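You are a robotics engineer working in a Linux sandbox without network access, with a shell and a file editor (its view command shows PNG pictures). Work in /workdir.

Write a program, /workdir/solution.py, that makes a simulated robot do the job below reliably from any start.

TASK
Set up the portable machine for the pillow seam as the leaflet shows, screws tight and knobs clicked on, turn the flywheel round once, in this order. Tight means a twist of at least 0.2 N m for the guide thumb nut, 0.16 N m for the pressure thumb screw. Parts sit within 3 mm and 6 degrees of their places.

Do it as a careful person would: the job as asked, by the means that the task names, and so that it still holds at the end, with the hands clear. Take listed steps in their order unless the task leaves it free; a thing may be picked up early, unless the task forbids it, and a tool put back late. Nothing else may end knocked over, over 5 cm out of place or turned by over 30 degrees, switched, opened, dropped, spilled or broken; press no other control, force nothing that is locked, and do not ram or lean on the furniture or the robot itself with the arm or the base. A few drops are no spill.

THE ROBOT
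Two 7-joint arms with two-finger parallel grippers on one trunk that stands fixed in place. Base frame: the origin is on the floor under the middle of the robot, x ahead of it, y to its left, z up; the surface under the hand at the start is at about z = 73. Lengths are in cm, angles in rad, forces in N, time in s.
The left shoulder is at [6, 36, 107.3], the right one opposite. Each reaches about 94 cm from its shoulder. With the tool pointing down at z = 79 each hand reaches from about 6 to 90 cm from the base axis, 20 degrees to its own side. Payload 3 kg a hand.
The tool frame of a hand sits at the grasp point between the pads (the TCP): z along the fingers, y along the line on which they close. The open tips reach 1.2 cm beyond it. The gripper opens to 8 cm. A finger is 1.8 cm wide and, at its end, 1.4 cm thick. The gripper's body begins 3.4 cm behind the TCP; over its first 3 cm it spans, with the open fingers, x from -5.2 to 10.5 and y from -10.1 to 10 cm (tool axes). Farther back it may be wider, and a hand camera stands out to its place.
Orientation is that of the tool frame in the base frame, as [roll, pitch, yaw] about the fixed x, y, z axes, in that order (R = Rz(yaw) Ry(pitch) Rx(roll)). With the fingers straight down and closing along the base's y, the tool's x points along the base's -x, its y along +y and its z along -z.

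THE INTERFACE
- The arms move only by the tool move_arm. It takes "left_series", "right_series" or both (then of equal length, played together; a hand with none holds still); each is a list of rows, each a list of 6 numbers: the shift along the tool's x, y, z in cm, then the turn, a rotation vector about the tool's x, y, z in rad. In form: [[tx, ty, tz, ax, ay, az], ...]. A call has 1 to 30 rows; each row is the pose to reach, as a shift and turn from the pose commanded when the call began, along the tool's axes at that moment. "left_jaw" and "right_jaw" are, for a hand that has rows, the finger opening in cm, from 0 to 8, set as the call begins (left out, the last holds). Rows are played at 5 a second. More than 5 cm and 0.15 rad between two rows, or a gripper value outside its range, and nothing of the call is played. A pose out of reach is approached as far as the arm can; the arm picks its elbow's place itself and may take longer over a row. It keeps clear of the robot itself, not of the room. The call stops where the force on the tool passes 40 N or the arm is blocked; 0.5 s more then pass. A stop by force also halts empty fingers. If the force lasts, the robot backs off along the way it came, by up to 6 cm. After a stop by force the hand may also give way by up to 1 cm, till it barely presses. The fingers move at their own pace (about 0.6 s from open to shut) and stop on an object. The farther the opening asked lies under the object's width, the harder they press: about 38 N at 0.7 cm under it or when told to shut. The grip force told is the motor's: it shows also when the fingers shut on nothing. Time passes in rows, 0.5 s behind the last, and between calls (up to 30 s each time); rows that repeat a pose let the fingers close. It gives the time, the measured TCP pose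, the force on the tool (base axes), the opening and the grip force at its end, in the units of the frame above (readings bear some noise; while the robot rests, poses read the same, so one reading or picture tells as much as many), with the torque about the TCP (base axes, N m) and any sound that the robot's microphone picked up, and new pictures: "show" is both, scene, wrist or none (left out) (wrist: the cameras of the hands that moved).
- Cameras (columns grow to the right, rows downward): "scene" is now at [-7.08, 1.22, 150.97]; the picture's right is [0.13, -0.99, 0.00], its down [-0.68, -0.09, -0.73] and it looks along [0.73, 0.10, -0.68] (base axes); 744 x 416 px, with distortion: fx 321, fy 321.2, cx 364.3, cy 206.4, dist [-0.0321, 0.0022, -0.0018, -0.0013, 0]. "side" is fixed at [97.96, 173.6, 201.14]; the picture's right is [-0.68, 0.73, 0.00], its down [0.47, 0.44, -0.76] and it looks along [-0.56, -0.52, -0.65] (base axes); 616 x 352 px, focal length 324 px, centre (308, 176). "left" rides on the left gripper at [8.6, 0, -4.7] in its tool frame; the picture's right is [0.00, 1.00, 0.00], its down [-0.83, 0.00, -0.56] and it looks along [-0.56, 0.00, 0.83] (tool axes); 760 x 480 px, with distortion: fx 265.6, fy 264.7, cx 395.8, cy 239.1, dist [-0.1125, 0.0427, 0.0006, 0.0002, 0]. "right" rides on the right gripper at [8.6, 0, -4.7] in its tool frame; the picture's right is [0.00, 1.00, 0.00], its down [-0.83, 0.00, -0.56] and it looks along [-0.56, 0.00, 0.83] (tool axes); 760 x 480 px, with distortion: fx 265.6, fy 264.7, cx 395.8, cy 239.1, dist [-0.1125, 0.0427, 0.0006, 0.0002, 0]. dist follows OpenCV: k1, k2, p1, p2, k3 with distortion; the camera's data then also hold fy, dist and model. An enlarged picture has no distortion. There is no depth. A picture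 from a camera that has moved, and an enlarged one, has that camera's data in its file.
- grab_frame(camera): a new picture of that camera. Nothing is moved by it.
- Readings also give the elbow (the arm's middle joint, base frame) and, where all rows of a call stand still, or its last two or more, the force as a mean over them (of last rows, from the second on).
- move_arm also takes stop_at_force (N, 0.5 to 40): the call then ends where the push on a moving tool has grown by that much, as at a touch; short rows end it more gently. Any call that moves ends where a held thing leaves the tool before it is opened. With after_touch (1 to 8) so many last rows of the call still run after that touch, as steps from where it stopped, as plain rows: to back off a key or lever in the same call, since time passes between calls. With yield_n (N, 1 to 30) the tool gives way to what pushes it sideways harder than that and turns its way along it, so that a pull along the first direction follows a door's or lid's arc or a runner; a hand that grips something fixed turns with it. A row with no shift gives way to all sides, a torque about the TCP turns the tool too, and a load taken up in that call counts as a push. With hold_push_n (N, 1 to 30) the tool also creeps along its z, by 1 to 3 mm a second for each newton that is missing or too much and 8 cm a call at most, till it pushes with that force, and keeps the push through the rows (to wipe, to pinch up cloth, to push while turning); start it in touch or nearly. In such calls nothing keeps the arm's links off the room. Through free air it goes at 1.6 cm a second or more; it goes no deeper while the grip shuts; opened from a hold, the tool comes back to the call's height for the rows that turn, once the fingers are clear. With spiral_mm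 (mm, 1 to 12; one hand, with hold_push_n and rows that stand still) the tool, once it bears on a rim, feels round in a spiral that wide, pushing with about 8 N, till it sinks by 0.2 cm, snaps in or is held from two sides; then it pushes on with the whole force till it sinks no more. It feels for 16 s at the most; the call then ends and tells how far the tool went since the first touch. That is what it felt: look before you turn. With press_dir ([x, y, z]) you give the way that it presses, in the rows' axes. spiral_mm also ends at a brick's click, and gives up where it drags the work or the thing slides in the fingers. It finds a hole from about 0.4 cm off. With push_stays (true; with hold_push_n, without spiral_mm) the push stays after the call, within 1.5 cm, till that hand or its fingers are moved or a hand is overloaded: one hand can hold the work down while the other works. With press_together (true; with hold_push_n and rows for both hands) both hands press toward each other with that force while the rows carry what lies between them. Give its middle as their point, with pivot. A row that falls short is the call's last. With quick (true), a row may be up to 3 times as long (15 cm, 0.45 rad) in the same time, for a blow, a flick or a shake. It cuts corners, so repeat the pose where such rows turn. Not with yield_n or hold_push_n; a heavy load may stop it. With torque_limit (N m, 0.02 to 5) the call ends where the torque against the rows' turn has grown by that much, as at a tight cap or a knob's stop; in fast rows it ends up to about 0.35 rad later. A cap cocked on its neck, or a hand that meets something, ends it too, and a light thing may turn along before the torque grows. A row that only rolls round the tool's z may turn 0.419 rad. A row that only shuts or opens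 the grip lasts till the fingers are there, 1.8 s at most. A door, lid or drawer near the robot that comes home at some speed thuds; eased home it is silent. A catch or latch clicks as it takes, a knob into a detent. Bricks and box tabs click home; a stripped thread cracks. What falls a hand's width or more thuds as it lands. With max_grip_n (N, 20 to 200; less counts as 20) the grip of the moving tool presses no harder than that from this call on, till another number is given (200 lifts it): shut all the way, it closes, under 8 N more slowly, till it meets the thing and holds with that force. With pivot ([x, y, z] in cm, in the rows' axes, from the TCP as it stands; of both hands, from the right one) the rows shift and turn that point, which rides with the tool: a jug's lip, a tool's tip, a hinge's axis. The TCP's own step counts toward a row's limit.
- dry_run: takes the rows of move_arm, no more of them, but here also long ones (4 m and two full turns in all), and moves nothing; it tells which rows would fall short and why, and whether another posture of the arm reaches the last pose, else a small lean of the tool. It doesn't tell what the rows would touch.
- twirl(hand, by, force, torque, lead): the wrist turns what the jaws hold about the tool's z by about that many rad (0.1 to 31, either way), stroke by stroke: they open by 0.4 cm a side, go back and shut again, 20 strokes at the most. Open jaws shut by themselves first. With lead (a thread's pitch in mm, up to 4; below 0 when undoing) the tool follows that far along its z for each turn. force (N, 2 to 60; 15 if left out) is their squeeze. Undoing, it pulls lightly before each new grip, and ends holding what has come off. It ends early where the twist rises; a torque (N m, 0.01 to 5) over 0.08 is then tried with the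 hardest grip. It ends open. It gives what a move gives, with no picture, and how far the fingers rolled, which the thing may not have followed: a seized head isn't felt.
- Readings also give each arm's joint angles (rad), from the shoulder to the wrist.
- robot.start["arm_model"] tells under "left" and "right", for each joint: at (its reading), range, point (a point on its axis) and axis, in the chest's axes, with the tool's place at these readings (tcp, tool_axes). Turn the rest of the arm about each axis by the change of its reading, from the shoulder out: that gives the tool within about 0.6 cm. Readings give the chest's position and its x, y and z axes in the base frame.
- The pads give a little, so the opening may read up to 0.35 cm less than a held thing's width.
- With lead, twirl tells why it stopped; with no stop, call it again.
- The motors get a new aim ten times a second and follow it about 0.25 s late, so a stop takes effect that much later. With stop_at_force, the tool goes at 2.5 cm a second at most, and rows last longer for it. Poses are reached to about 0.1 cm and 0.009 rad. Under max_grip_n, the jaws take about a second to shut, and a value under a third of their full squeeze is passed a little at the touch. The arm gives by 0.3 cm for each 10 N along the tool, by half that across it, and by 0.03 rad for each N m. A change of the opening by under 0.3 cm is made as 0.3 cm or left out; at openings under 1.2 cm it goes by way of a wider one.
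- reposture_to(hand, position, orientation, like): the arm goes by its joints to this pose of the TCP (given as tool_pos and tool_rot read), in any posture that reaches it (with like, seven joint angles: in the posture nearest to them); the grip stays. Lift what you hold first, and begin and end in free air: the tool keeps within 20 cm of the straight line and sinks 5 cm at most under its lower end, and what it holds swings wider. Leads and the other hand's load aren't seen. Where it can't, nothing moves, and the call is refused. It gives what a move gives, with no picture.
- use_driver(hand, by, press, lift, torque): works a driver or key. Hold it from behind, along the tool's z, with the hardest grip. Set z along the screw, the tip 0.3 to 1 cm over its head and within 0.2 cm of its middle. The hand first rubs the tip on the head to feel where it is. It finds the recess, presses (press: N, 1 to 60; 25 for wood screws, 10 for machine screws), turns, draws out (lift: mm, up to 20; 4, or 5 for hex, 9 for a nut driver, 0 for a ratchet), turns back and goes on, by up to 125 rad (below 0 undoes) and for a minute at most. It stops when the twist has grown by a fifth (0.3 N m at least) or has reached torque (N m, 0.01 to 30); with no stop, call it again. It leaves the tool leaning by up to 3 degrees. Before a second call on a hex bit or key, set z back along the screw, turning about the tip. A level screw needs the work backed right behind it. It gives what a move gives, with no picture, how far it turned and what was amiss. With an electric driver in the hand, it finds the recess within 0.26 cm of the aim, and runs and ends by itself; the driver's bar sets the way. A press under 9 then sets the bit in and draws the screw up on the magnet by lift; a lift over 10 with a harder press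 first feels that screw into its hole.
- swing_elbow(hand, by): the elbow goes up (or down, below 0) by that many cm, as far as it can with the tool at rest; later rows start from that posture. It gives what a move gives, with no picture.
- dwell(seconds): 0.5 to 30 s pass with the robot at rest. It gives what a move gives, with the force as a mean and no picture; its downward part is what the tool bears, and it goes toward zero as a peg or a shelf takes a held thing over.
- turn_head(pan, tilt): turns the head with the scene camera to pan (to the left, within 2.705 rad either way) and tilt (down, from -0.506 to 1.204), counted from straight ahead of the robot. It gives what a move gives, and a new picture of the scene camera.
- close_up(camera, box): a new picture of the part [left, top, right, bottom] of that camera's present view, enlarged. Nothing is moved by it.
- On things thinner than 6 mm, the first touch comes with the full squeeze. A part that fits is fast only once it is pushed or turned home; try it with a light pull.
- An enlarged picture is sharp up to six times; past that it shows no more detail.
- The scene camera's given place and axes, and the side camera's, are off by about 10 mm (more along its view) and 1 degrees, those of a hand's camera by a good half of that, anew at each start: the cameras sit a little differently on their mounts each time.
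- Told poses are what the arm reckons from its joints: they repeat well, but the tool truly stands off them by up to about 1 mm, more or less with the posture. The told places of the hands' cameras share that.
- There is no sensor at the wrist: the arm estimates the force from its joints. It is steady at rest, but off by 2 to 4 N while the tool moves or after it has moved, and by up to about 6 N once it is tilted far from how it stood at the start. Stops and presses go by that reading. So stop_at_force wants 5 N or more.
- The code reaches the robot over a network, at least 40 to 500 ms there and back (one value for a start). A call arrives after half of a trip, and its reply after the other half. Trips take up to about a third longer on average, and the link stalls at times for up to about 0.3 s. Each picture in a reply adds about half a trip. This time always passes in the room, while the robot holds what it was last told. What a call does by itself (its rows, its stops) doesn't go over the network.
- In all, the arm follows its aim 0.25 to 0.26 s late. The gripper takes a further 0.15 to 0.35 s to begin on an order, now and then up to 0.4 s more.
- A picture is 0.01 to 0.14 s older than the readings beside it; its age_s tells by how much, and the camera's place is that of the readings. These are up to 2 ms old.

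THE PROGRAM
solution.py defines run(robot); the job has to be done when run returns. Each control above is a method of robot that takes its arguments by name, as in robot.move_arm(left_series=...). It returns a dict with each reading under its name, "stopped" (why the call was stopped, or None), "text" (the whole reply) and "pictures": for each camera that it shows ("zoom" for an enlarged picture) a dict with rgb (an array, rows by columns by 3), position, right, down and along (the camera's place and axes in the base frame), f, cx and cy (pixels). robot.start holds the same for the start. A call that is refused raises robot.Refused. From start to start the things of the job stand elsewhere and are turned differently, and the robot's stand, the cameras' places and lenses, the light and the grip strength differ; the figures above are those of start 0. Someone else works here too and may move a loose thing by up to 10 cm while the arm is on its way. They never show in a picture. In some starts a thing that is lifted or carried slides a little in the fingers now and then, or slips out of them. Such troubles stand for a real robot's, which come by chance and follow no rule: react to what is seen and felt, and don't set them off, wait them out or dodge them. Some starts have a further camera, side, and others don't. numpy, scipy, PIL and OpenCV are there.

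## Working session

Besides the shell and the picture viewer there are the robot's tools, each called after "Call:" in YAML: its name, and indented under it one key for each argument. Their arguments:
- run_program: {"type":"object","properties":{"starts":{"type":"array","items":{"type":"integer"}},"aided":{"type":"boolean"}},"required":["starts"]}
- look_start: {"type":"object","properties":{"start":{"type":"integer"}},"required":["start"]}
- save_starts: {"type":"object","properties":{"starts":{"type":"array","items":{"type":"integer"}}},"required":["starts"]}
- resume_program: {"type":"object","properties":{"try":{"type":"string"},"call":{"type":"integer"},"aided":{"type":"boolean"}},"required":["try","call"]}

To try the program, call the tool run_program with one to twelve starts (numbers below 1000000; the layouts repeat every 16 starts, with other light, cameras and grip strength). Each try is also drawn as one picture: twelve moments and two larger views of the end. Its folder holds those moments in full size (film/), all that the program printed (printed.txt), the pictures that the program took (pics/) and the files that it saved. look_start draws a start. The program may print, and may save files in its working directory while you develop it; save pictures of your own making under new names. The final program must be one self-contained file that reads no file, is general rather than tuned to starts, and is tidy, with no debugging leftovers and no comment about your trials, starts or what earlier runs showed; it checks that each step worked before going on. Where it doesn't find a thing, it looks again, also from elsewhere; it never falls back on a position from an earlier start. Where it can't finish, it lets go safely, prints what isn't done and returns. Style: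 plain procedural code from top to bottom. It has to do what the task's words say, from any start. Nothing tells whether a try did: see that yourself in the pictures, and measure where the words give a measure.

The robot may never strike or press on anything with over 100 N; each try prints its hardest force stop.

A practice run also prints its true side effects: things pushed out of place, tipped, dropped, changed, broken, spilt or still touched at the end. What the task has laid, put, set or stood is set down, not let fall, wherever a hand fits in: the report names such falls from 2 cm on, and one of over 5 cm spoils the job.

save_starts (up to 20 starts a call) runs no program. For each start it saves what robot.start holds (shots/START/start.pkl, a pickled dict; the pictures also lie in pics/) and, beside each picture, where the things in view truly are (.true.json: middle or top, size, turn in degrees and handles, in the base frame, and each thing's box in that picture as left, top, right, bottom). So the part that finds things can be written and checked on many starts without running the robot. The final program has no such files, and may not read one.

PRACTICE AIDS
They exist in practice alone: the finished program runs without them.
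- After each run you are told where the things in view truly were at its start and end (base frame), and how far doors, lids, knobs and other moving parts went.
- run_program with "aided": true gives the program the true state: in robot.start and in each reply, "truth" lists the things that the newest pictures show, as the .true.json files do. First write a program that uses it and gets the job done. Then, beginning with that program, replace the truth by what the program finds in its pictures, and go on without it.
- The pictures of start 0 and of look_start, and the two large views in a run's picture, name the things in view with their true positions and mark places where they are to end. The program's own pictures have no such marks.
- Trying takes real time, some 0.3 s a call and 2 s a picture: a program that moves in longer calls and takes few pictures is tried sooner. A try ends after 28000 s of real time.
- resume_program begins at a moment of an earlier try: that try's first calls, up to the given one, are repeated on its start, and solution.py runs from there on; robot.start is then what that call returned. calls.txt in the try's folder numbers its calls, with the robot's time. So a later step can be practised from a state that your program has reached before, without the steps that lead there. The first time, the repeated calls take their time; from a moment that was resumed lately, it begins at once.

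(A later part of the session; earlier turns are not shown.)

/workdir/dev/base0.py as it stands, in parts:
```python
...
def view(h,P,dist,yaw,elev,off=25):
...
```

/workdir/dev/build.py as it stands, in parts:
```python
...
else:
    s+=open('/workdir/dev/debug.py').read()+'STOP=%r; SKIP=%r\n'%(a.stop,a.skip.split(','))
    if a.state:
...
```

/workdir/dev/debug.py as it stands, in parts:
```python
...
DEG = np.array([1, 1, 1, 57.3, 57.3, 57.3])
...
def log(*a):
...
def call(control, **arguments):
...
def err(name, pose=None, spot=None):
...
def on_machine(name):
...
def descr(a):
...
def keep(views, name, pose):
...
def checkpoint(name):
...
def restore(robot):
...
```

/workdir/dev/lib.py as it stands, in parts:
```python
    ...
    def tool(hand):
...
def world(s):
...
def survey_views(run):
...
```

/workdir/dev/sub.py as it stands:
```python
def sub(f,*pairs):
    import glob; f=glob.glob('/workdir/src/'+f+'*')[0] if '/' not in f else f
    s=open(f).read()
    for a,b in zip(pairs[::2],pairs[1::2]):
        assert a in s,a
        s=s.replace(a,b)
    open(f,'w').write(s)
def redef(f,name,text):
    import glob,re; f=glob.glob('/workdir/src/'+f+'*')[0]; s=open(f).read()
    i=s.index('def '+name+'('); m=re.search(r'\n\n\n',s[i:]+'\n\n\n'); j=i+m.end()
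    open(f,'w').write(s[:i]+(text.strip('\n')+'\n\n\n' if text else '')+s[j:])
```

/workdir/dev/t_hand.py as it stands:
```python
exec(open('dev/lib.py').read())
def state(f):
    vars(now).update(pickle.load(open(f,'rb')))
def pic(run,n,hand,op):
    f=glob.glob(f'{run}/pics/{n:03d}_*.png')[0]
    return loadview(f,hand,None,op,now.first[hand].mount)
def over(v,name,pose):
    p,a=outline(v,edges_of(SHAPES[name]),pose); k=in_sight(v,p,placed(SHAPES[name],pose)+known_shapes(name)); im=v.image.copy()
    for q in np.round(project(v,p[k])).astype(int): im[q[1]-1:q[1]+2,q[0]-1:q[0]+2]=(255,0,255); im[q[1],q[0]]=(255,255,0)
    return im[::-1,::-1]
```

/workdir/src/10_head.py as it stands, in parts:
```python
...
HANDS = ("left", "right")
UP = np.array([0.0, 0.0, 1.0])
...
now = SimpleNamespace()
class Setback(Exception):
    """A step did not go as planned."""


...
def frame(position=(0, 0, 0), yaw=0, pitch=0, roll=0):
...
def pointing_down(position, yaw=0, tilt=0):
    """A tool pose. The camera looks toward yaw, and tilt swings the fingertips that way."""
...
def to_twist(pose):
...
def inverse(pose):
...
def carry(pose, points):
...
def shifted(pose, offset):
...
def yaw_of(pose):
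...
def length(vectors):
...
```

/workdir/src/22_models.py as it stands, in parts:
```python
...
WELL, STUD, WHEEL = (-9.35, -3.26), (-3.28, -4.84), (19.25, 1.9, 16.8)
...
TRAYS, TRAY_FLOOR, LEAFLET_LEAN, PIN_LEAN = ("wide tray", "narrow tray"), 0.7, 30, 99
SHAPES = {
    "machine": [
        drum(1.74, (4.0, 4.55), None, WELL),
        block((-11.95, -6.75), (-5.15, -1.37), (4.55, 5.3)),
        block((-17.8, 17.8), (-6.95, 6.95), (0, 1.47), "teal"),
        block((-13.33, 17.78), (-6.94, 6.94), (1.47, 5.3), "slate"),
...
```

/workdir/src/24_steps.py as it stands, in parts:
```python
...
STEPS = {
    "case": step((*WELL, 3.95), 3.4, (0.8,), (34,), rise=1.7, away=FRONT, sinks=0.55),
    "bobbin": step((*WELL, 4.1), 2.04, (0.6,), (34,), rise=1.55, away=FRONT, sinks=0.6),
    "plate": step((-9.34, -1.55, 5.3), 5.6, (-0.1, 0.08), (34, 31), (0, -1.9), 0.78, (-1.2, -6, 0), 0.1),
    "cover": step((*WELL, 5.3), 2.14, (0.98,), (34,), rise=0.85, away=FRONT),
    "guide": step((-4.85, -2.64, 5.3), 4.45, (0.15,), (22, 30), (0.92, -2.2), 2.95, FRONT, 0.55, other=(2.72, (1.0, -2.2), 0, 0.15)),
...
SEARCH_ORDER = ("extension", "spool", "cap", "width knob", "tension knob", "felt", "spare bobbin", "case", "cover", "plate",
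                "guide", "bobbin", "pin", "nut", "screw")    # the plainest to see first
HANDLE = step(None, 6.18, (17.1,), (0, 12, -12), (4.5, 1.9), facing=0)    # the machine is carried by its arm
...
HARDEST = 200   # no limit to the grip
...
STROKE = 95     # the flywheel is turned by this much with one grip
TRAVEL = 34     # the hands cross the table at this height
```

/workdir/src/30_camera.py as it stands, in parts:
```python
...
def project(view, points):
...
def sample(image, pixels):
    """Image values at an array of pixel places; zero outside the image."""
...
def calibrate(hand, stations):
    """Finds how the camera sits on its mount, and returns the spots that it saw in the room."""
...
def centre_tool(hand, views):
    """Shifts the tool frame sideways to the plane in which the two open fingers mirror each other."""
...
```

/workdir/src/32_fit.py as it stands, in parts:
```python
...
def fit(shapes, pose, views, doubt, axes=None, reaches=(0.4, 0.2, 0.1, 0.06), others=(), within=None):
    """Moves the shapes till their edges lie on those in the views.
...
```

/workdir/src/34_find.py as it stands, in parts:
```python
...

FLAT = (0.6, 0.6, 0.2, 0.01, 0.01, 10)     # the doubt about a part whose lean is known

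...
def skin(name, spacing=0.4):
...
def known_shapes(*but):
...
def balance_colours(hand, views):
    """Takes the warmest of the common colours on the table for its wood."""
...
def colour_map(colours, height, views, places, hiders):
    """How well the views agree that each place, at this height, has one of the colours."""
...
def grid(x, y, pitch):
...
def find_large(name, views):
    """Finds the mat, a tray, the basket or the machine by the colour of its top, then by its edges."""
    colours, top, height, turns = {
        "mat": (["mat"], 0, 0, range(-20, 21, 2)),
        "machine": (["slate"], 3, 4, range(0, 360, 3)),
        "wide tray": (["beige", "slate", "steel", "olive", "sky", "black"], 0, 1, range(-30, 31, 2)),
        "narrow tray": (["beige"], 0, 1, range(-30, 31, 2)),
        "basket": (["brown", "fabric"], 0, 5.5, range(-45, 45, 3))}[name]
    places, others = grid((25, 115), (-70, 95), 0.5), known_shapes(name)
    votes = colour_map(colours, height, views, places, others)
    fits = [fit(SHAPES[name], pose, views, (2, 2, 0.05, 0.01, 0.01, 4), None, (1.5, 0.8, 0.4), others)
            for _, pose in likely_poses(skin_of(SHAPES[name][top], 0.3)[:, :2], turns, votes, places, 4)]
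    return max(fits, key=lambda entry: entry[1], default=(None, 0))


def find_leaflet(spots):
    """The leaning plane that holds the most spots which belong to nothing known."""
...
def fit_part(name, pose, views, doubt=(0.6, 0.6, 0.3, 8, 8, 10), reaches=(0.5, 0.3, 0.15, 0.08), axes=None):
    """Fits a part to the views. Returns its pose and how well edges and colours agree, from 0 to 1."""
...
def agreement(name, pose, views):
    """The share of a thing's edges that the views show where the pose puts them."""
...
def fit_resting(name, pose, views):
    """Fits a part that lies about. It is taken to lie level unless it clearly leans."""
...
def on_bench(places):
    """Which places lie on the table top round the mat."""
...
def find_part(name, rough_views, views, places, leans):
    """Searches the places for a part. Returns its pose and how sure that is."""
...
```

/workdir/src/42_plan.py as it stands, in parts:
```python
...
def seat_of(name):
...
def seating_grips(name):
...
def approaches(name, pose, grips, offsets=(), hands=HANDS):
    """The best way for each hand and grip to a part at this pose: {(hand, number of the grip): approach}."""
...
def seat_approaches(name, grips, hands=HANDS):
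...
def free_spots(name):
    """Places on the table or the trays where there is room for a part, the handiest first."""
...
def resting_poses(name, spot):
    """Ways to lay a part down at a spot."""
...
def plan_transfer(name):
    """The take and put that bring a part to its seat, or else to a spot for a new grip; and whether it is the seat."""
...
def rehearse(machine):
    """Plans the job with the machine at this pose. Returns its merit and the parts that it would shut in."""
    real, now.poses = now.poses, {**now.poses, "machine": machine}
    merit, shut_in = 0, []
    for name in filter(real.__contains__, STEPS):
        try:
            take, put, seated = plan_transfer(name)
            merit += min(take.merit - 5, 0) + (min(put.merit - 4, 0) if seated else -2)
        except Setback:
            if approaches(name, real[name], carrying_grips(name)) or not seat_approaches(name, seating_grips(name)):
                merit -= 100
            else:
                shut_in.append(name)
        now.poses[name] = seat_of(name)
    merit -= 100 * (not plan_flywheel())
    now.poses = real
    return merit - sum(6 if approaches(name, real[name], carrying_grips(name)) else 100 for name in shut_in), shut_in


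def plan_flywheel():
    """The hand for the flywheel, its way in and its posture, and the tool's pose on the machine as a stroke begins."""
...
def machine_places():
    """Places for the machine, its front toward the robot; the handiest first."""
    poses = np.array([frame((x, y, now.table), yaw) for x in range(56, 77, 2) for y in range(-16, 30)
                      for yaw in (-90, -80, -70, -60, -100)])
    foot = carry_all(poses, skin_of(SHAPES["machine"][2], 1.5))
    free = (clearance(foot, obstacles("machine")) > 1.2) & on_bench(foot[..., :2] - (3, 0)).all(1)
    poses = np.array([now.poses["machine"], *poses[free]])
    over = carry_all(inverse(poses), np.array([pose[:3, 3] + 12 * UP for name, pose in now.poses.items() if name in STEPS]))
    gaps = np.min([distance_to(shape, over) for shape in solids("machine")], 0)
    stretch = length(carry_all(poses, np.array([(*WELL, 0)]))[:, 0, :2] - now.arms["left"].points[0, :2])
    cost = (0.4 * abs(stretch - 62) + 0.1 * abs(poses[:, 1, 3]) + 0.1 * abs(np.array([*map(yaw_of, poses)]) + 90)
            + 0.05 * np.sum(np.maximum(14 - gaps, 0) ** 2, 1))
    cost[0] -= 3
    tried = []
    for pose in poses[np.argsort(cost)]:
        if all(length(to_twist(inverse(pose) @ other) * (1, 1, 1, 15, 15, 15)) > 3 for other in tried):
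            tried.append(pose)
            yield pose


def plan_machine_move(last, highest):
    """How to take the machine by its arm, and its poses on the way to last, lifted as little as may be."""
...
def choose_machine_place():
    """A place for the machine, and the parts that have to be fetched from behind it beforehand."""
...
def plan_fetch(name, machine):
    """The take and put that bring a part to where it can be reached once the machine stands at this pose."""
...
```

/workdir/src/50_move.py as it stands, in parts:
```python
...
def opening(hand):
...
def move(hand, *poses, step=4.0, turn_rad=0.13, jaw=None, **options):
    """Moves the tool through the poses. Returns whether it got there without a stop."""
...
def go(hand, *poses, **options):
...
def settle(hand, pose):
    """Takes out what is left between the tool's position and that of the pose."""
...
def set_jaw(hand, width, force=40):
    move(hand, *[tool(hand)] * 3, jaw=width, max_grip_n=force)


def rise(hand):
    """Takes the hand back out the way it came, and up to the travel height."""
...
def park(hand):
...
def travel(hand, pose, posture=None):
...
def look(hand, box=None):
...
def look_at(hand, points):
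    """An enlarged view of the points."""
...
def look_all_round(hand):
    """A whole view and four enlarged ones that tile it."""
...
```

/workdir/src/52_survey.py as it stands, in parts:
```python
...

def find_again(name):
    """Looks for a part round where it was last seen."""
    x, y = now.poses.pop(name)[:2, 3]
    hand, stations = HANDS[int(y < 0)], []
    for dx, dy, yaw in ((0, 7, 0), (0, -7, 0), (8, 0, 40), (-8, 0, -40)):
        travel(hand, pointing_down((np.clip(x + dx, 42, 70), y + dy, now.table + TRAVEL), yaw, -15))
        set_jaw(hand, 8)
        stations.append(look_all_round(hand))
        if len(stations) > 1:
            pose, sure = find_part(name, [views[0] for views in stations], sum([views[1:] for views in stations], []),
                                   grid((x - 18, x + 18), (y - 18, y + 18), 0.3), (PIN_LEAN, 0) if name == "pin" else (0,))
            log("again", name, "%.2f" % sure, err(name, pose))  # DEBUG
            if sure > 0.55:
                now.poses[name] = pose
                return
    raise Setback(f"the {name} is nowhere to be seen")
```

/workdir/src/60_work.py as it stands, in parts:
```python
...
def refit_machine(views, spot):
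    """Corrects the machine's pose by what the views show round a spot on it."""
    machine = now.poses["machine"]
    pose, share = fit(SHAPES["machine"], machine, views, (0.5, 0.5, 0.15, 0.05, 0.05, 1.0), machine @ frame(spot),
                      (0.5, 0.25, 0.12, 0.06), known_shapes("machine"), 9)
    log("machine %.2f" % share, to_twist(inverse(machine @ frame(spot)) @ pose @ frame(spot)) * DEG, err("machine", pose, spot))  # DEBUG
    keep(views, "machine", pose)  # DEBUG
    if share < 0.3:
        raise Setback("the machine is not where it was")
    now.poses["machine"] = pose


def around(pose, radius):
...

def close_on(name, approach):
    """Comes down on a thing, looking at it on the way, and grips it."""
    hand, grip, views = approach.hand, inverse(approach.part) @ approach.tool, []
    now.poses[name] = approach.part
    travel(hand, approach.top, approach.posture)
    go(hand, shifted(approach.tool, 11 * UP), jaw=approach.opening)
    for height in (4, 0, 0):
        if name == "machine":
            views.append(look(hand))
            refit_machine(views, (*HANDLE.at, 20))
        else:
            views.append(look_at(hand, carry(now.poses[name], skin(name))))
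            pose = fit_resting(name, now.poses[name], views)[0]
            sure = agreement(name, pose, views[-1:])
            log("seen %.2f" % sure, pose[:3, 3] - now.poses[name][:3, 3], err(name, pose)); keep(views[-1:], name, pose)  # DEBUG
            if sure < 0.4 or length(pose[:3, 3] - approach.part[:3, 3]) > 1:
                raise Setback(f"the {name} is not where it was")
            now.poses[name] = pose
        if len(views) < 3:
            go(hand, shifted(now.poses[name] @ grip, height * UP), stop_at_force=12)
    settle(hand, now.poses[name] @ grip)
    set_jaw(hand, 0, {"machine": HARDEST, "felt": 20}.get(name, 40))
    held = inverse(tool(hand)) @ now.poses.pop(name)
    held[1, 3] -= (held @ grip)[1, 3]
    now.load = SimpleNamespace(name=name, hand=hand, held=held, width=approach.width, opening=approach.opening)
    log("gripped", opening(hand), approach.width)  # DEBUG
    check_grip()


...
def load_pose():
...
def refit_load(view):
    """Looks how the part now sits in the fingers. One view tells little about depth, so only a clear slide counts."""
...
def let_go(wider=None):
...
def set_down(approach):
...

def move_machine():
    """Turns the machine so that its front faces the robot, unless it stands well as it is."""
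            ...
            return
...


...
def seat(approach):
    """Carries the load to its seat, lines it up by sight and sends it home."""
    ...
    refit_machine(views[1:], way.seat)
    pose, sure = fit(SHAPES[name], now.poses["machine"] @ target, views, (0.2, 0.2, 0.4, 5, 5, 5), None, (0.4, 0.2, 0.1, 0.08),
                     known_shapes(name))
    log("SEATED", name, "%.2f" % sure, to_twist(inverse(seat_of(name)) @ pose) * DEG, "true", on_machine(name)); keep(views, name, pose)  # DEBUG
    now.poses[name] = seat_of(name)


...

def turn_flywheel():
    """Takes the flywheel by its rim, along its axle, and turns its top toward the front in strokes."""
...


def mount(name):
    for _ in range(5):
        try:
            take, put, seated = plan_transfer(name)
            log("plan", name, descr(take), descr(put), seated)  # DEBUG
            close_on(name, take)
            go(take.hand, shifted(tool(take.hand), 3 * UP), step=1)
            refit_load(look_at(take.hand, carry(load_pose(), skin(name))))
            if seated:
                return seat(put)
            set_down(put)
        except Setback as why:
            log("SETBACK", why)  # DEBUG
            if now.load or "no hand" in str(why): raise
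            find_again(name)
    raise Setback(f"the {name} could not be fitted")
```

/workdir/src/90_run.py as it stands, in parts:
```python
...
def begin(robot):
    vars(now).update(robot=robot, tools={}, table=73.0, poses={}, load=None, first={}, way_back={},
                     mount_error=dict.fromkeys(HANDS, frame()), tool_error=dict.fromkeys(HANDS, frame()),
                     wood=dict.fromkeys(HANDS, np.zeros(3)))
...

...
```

View /tmp/m.png

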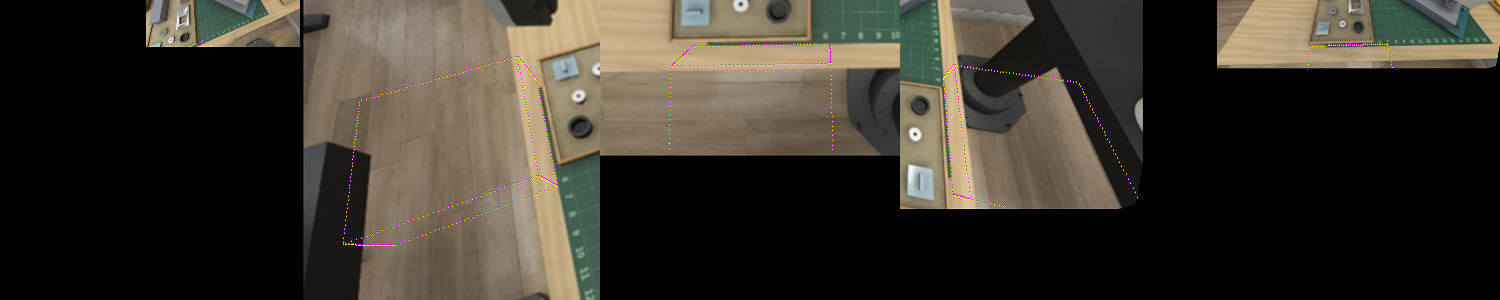

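```bash
cd /workdir && cat > /tmp/e.py <<'E'
exec(open('dev/sub.py').read())
sub('34','''    votes = colour_map(colours, height, views, places, others)
''','''    votes = colour_map(colours, height, views, places, others) * (on_bench(places) if "mat" in now.poses else 1)
''')
sub('50','''    move(hand, *[tool(hand)] * 3, jaw=width, max_grip_n=force)
''','''    """A stop by force halts the fingers, so the order is then given again."""
    if not any(move(hand, *[tool(hand)] * 3, jaw=width, max_grip_n=force) for _ in range(3)):
        raise Setback(f"the {hand} fingers are held up")
''')
redef('52','survey','''
def look_over_bench(hand):
    """Views of the hand's half of the bench from five stations."""
    stations, side = [], 1 if hand == "left" else -1
    for x, y, yaw, tilt in ((56, 7, -20, -5), (62, 19, 70, -10), (68, 27, 0, -30), (62, 36, -80, 0), (52, 35, 0, 5)):
        travel(hand, pointing_down((x, 5 + side * y, now.table + TRAVEL + (2 if now.fitted else -1)), side * yaw, tilt))
        stations.append(look_all_round(hand))
    return stations


def search(name, stations, places, leans):
    """Notes the part's pose if the stations' views show it."""
    whole, tiles = [views[0] for views in stations], sum([views[1:] for views in stations], [])
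    pose, sure = find_part(name, whole, tiles, places, {*leans, PIN_LEAN} - {90, 180} if name == "pin" else leans)
    log("found", name, "%.2f" % sure, err(name, pose))  # DEBUG
    if sure > 0.5:
        now.poses[name] = pose
    return sure > 0.5


def survey():
    """Looks over the whole bench with both hands, calibrates their cameras and finds everything."""
    stations, spots = [], []
    for hand in HANDS:
        own = look_over_bench(hand)
        spots.append(calibrate(hand, [views[1:] for views in own]))
        balance_colours(hand, [views[0] for views in own])
        stations += own
    spots, whole = np.vstack(spots), [views[0] for views in stations]
    for margin in (2.5, 0.4):
        now.table = np.median(spots[abs(spots[:, 2] - now.table) < margin, 2])
    log("table", now.table, [to_twist(now.mount_error[h]) for h in HANDS])  # DEBUG
    for name in ("machine", "mat", *TRAYS, "basket"):
        pose, sure = find_large(name, whole)
        log("found", name, "%.2f" % sure, err(name, pose))  # DEBUG
        if sure > 0.25:
            now.poses[name] = pose
        elif name in ("machine", "mat"):
            raise Setback(f"the {name} is nowhere to be seen")
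    now.poses["leaflet"] = find_leaflet(spots)
    for name in SEARCH_ORDER:
        search(name, stations, grid(*BENCH, 0.3), (0,))
    for hand in HANDS:
        centre_tool(hand, [view for view in whole if view.hand == hand])
''')
redef('52','find_again','''
def find_again(name):
    """Looks for a thing round where it was last seen, and then all over the bench."""
    stations, leans = [], (0, 90, 180) if name in now.handled else (0,)
    last = now.poses.get(name)
    if last is not None and name != "machine":
        x, y = now.poses.pop(name)[:2, 3]
        hand = HANDS[int(y < 0)]
        for dx, dy, yaw in ((0, 7, 0), (0, -7, 0), (8, 0, 40), (-8, 0, -40)):
            travel(hand, pointing_down((np.clip(x + dx, 42, 70), y + dy, now.table + TRAVEL), yaw, -15))
            set_jaw(hand, 8)
            stations.append(look_all_round(hand))
            if len(stations) > 1 and search(name, stations, grid((x - 18, x + 18), (y - 18, y + 18), 0.3), leans):
                return
    for hand in HANDS:
        stations += look_over_bench(hand)
    if name == "machine":
        pose, sure = find_large(name, [views[0] for views in stations])
        if sure > 0.25:
            return place_machine(pose)
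    elif search(name, stations, grid(*BENCH, 0.3), (0, 90, 180)):
        return
    raise Setback(f"the {name} is nowhere to be seen")


def place_machine(pose):
    """Notes the machine's pose, and with it those of the parts on it."""
    change = pose @ inverse(now.poses["machine"])
    for name in ("machine", *now.fitted):
        now.poses[name] = change @ now.poses[name]
''')
sub('34','grid((25, 115), (-70, 95), 0.5)','grid(*BENCH, 0.5)','FLAT = (','BENCH = (25, 115), (-70, 95)     # the spans of x and y that are searched\nFLAT = (')
sub('60','''        raise Setback("the machine is not where it was")
    now.poses["machine"] = pose''','''        raise Setback("the machine is not where it was", "machine")
    place_machine(pose)''')
redef('60','close_on','''
def refit_part(name, expected, views):
    """Corrects the pose of a part that the hand is coming down on."""
    kept, new = fit_part(name, now.poses[name], views, FLAT), fit_resting(name, now.poses[name], views)
    pose = new[0] if new[1] > kept[1] + 0.08 else kept[0]
    sure = agreement(name, pose, views[-1:])
    log("seen %.2f" % sure, pose[:3, 3] - now.poses[name][:3, 3], err(name, pose)); keep(views[-1:], name, pose)  # DEBUG
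    if sure < 0.4 or length(pose[:3, 3] - expected[:3, 3]) > 1:
        raise Setback(f"the {name} is not where it was")
    now.poses[name] = pose


def close_on(name, approach):
    """Comes down on a thing, looking at it on the way, and grips it."""
    hand, grip, views = approach.hand, inverse(approach.part) @ approach.tool, []
    offsets = approach.offsets or (4 * UP,)
    now.poses[name] = approach.part
    travel(hand, approach.top, approach.posture)
    go(hand, shifted(approach.tool, offsets[-1] + 7 * UP), jaw=approach.opening)
    for route in (offsets[::-1], [0 * UP], None):
        if name == "machine":
            views.append(look(hand))
            refit_machine(views, (*HANDLE.at, 20))
        else:
            views.append(look_at(hand, carry(now.poses[name], skin(name))))
            refit_part(name, approach.part, views)
        if route:
            now.way_back[hand] = [shifted(now.poses[name] @ grip, offset) for offset in offsets]
            go(hand, *[shifted(now.poses[name] @ grip, offset) for offset in route], stop_at_force=12)
    settle(hand, now.poses[name] @ grip)
    now.handled.add(name)
    set_jaw(hand, 0, {"machine": HARDEST, "felt": 20}.get(name, 40))
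    held = inverse(tool(hand)) @ now.poses.pop(name)
    held[1, 3] -= (held @ grip)[1, 3]
    now.load = SimpleNamespace(name=name, hand=hand, held=held, width=approach.width, opening=approach.opening)
    log("gripped", opening(hand), approach.width)  # DEBUG
    check_grip()
''')
redef('60','check_grip','''
def holds_load():
    return abs(opening(now.load.hand) + 0.1 - now.load.width) < 0.35


def check_grip():
    if not holds_load():
        raise Setback(f"the {now.load.name} is not in the fingers")
''')
redef('60','move_machine','''
def lift_load():
    go(now.load.hand, *now.way_back.pop(now.load.hand), step=1)
    refit_load(look_at(now.load.hand, carry(load_pose(), skin(now.load.name))))


def move_machine():
    """Turns the machine so that its front faces the robot, unless it stands well as it is."""
    last, shut_in = choose_machine_place()
    if np.allclose(last, now.poses["machine"]):
        return
    for name in shut_in:
        now.subject = name
        take, put = plan_fetch(name, last)
        close_on(name, take)
        lift_load()
        set_down(put)
    now.subject = "machine"
    take, path = plan_machine_move(last, TRAVEL) or (None, None)
    if not take:
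        raise Setback("there is no room to turn the machine")
    log("machine to", last[:3, 3], yaw_of(last), path[0, 2, 3] - now.table)  # DEBUG
    close_on("machine", take)
    del now.way_back[take.hand]
    tools = path @ inverse(now.load.held)
    go(take.hand, shifted(tool(take.hand), (tools[0, 2, 3] - take.tool[2, 3]) * UP), step=0.5)
    check_grip()
    go(take.hand, *shifted(tools, tool(take.hand)[:3, 3] - tools[0, :3, 3]), step=1.5, turn_rad=0.09)
    check_grip()
    move(take.hand, shifted(tool(take.hand), (last[2, 3] - path[0, 2, 3]) * UP), step=0.3)
    let_go(8)
    now.poses["machine"] = frame((*now.poses["machine"][:2, 3], now.table), yaw_of(now.poses["machine"]))
    views = []
    for _ in range(2):
        go(take.hand, shifted(tool(take.hand), 7.5 * UP))
        views.append(look(take.hand))
    now.poses["machine"], share = fit(SHAPES["machine"], now.poses["machine"], views, (1, 1, 0.05, 0.01, 0.01, 3), None, (1.0, 0.5, 0.25))
    log("machine set %.2f" % share, err("machine"))  # DEBUG
    if share < 0.3:
        raise Setback("the machine is not where it was set")
''')
sub('60','''    pose, sure = fit(SHAPES[name], now.poses["machine"] @ target, views, (0.2, 0.2, 0.4, 5, 5, 5), None, (0.4, 0.2, 0.1, 0.08),
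                     known_shapes(name))
    log("SEATED", name, "%.2f" % sure, to_twist(inverse(seat_of(name)) @ pose) * DEG, "true", on_machine(name)); keep(views, name, pose)  # DEBUG
    now.poses[name] = seat_of(name)
''','''    home = shifted(now.poses["machine"] @ target, -way.runs * UP)
    pose, sure = fit(SHAPES[name], home, views, (0.2, 0.2, 0.4, 5, 5, 5), None, (0.4, 0.2, 0.1, 0.08), known_shapes(name))
    log("SEATED", name, "%.2f" % sure, to_twist(inverse(home) @ pose) * DEG, "true", on_machine(name)); keep(views, name, pose)  # DEBUG
    off = to_twist(inverse(home) @ pose)
    if sure < 0.2 or length(off[:3]) > 0.6 or length(off[3:]) > 0.12:
        raise Setback(f"the {name} does not sit in its place")
    now.poses[name] = home
    now.fitted.append(name)
''')
redef('60','turn_flywheel','''
def wheel_mark(view):
    """The angle of the pale mark on the flywheel's face, from the top toward the front."""
    angles = np.arange(0, 360, 2)
    spokes = np.c_[0 * angles, -np.sin(np.radians(angles)), np.cos(np.radians(angles))]
    points = np.add(WHEEL, (1.15, 0, 0)) + spokes * np.reshape([1.4, 1.7, 2.0, 2.3], (-1, 1, 1))
    red = np.median(sample(view.image, project(view, carry(now.poses["machine"], points)))[..., 0], 0)
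    peak = np.mean([np.roll(red, n) for n in range(-2, 3)], 0) - np.maximum(np.roll(red, 8), np.roll(red, -8))
    return angles[peak.argmax()]


def turn_flywheel():
    """Takes the flywheel by its rim and turns its top toward the front in strokes, till its mark has come round."""
    plan = plan_flywheel()
    if not plan:
        raise Setback("no hand reaches the flywheel")
    hand, top, posture, first = plan
    out, views = 8 * now.poses["machine"][:3, 0], []
    park(hand)
    travel(hand, top, posture)
    for part in (1, 0.4, 0):
        go(hand, shifted(now.poses["machine"] @ first, part * out), jaw=8, stop_at_force=12)
        now.way_back[hand] = [shifted(now.poses["machine"] @ first, out)]
        views.append(look_at(hand, around(now.poses["machine"] @ first, 5)))
        refit_machine(views, WHEEL)
    now.mark = wheel_mark(views[-1]) if now.mark is None else now.mark
    for _ in range(8):
        mark = wheel_mark(look_at(hand, around(tool(hand), 4)))
        now.turned, now.mark = now.turned + (mark - now.mark + 120) % 360 - 120, mark
        log("wheel", mark, now.turned, now.readings[hand + "_ft_force"], now.readings[hand + "_ft_torque"])  # DEBUG
        if now.turned >= 364:
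            return rise(hand)
        set_jaw(hand, 0, 25)
        move(hand, tool(hand) @ frame(yaw=-min(STROKE, 373 - now.turned)), turn_rad=0.1, torque_limit=0.9)
        log("turned", opening(hand), now.readings[hand + "_ft_force"], now.readings[hand + "_ft_torque"])  # DEBUG
        set_jaw(hand, 8)
        go(hand, now.poses["machine"] @ first)
    raise Setback("the flywheel does not turn round")
''')
redef('60','mount','''
def mount(name):
    """Brings a part to its seat, by way of the table where it needs another grip or the other hand."""
    for _ in range(3):
        take, put, seated = plan_transfer(name)
        log("plan", name, descr(take), descr(put), seated)  # DEBUG
        close_on(name, take)
        lift_load()
        if seated:
            return seat(put)
        set_down(put)
    raise Setback(f"no grip on the {name} suits its place")


def plan_put_aside():
    """A free spot at which the load can be set down as it is held."""
    load = now.load
    now.poses[load.name] = load_pose()
    try:
        for spot in free_spots(load.name):
            for pose in resting_poses(load.name, spot):
                for put in approaches(load.name, pose, [(inverse(load.held), load.width)], hands=[load.hand]).values():
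                    return put
    finally:
        del now.poses[load.name]
    raise Setback(f"there is no room to set the {load.name} down")


def free_hands():
    """Sets down whatever is held and takes the hands up."""
    if now.load and holds_load():
        if now.load.name == "machine":
            move(now.load.hand, shifted(tool(now.load.hand), (now.table - load_pose()[2, 3]) * UP), step=0.3)
        else:
            set_down(plan_put_aside())
    if now.load:
        let_go()
    for hand in HANDS:
        rise(hand)
''')
redef('90','run','''
def carry_out(task):
    """Does one step of the job. After a setback it frees the hands, looks again and tries anew. Returns whether it worked."""
    lost = task if task in STEPS and task not in now.poses else None
    for _ in range(6):
        try:
            free_hands()
            if lost:
                find_again(lost)
            now.subject = task if task in STEPS else None
            {"survey": survey, "machine": move_machine, "flywheel": turn_flywheel}.get(task, lambda: mount(task))()
            return True
        except (Setback, now.robot.Refused) as setback:
            print(f"{task}: {setback.args[0]}")
            log("SETBACK", setback)  # DEBUG
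            lost = "machine" if "machine" in setback.args else now.subject or lost
    return False


def run(robot):
    if not restore(robot): begin(robot)  # DEBUG
    # FINAL begin(robot)
    tasks = ["survey", "machine", *STEPS, "flywheel"]
    # FINAL while tasks and carry_out(tasks[0]):
    while tasks and (checkpoint(tasks[0]) or carry_out(tasks[0])):  # DEBUG
        del tasks[0]
    try:
        free_hands()
        for hand in HANDS:
            park(hand)
    except (Setback, robot.Refused) as setback:
        print(f"The hands are not clear: {setback.args[0]}")
    print(f"Not done: {', '.join(tasks)}." if tasks else "The machine is set up and its flywheel turned round once.")
    final_look()  # DEBUG
''')
sub('90','way_back={},','way_back={},\n                     fitted=[], handled=set(), subject=None, mark=None, turned=0,')
sub('10','"""A step did not go as planned."""','"""A step did not go as planned. A second argument, "machine", says that the machine has to be found anew."""')
open('dev/debug.py','a').write('''def final_look():
    m = now.poses.get("machine", frame((65, 10, 73)))
    call("turn_head", pan=float(np.arctan2(m[1, 3], m[0, 3] + 7)), tilt=0.75)
    log("FINAL", "; ".join("%s %s" % (n, on_machine(n)) for n in STEPS))
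''')
E
python3 /tmp/e.py; python3 dev/build.py; cat /tmp/a.txt /tmp/b.txt; cat > /tmp/w.py <<'E'
exec(open('dev/t_hand.py').read())
R='runs/028_start8'; state(R+'/state_flywheel.pkl')
print([wheel_mark(pic(R,n,'right',8)) for n in (432,434,436,440,445,451,456)])
wide,tiles=survey_views('runs/028_start4'); now.poses={n:p for n,p in now.poses.items() if n not in STEPS and n!='leaflet'}
P,q=find_large('basket',wide); print(P[:3,3]-now.poses['mat'][:3,3],q)
E
python3 /tmp/w.py
```

```text
start 0 mat [67.5 27.5] [76. 18.] -100 195s -111.9 -13.4 -111.8 -12.8 -210.6 -112.1 -112.0 -111.9 -110.1 -17.1 -111.5 -112.3 -11.7 -110.1 -16.6 lift 3 +++++
start 2 mat [62.5 12.5] [70.  4.] -90 66s -12.5 -12.0 -11.8 -12.4 -110.6 -13.5 lift 3 ++++
start 4 mat [67.5 22.5] [66. 13.] -100 78s -15.1 -113.4 -15.1 -14.9 -18.0 -15.5 | fetch screw r(81,-9) y3 t15 m7.8 r(64,-39) y-1 t15 m7.9 lift 2 ++++
start 6 mat [72.5 12.5] [62.  4.] -90 81s -16.7 -15.1 -15.3 -108.2 -13.4 -112.2 -15.8 lift 2 | plate l(64,28) y0 t31 m2.7 l(59,13) y0 t31 m1.1 ++| extension l(72,39) y0 t28 m7.5 l(60,20) y0 t28 m1.5 
start 8 mat [72.5 12.5] [68.  3.] -80 112s -13.0 -111.5 -12.8 -113.3 -11.4 -111.7 -111.4 -11.0 -111.2 -13.8 lift 2 +++
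start 10 mat [62.5 12.5] [62.  1.] -90 71s -116.0 -19.5 -14.0 -15.4 -11.8 -17.3 lift 2 ++| extension l(62,39) y0 t28 m6.5 l(60,17) y0 t28 m1.5 +
start 12 mat [67.5 27.5] [72. 18.] -100 157s -14.8 -15.7 -116.2 -19.6 -310.6 -118.4 -18.1 -114.9 -13.7 lift 2 +++++
start 1 mat [72.5  7.5] [62. -2.] -100 124s -17.0 -116.5 -17.8 -21.0 -119.3 -122.1 -25.0 -21.7 lift 2 +++++
start 3 mat [62.5 27.5] [72. 18.] -100 49s -11.8 -11.4 -10.8 -11.7 -10.0 lift 4 +++
start 5 mat [72.5 17.5] [76.  8.] -100 246s -16.7 -113.8 -113.4 -215.6 -114.5 -113.3 -114.7 -115.1 -114.6 -115.2 -18.3 -20.0 -116.0 -17.5 -222.0 -118.8 -15.2 lift 2 ++++
start 7 mat [62.5 22.5] [72. 11.] -90 61s -11.2 -10.8 -11.4 -12.7 -11.3 lift 3 ++++
start 9 mat [77.5 17.5] [76.  9.] -90 189s -115.9 -120.1 -118.7 -221.5 -116.4 -219.9 -20.8 -21.7 -18.8 -19.9 -19.3 | fetch width knob r(91,-19) y-170 t-30 m5.3 r(64,-45) y-39 t-30 m7.1 lift 3 ++++
start 11 mat [67.5 17.5] [70.  9.] -90 61s -11.6 -10.3 -11.3 -11.0 -112.1 -10.7 lift 2 ++++
start 13 mat [57.5  7.5] [66. -2.] -80 65s -14.4 -12.9 -11.3 -9.4 -11.2 lift 2 ++
[np.int64(0), np.int64(0), np.int64(0), np.int64(86), np.int64(202), np.int64(258), np.int64(348)]
[13.938 44.601 -0.04 ] 0.7014990778471845
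```

```bash
cd /workdir && pkill -f t_plan.py; (python3 dev/t_parts.py 028_start2 028_start7 028_start4 0 1 6 3 9 10 13 > /tmp/c.txt 2>&1 &) ; cat > /tmp/w.py <<'E'
exec(open('dev/lib.py').read())
for s in (5,8,0):
    world(s); real=dict(now.poses)
    for k,P in zip(range(7),machine_places()):
        now.poses={**real,'machine':P}; out=[]
        for n in STEPS:
            if n in ('pin','extension','plate','felt','nut','guide'):
              try: plan_transfer(n)
              except Setback: out.append((n,[descr(a) for a in seat_approaches(n,seating_grips(n)).values()]))
            now.poses[n]=seat_of(n)
        f=plan_flywheel(); print(s,P[:2,3],round(yaw_of(P)),out,f and f[0]); now.poses=real
E
python3 /tmp/w.py; cat /tmp/c.txt
```

```text
5 [73.2  8.2] -88 [] right
5 [72.  8.] -60 [] None
5 [70.  8.] -70 [] None
5 [76.  8.] -60 [] None
5 [74.  8.] -70 [] None
5 [76.  8.] -80 [] None
5 [68.  8.] -60 [] None
8 [62.  3.] -100 [] right
8 [70.  3.] -70 [] None
8 [66.  4.] -90 [] right
8 [60.  4.] -90 [('plate', ['r(57,13) y0 t31 m2.9', 'r(57,13) y0 t34 m3.4', 'r(57,13) y0 t31 m2.3'])] right
8 [70.  4.] -90 [] right
8 [72.  3.] -60 [] None
8 [68.  2.] -60 [] None
0 [74. 18.] -70 [] None
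0 [72. 18.] -80 [] right
0 [74. 14.] -70 [] None
0 [74. 19.] -90 [] right
0 [76. 18.] -80 [('plate', ['l(71,27) y10 t34 m2.5'])] None
0 [76. 15.] -80 [] None
0 [72. 14.] -60 [] None
start 2: 
start 7: screw q0.61 [0.1 0.  0.1] tilt 0/0; 
start 4: 
start 0: cap q0.64 [-0.   0.1 -0.1] tilt 0/0; 
```

```bash
cd /workdir && cat > /tmp/e.py <<'E'
exec(open('dev/sub.py').read())
sub('42','(-90, -80, -70, -60, -100)','(-90, -80, -70, -100, -110)','''    merit, shut_in = 0, []
    for name in filter(real.__contains__, STEPS):
''','''    merit, shut_in = 0 if plan_flywheel() else -999, []
    for name in filter(real.__contains__, STEPS) if not merit else ():
''','''    merit -= 100 * (not plan_flywheel())
''','')
E
python3 /tmp/e.py; python3 dev/build.py; sleep 100; cat /tmp/c.txt
```

```text
start 2: 
start 7: screw q0.61 [0.1 0.  0.1] tilt 0/0; 
start 4: 
start 0: cap q0.64 [-0.   0.1 -0.1] tilt 0/0; 
start 1: 
start 6: pin q0.65 [-0.1 -0.3 -0.6] tilt 99/82; 
start 3: cap q0.63 [-0. -0.  0.] tilt 0/0; 
start 9: cap q0.79 [ 0.  -0.   0.1] tilt 10/0; 
start 10: 
start 13: 
```

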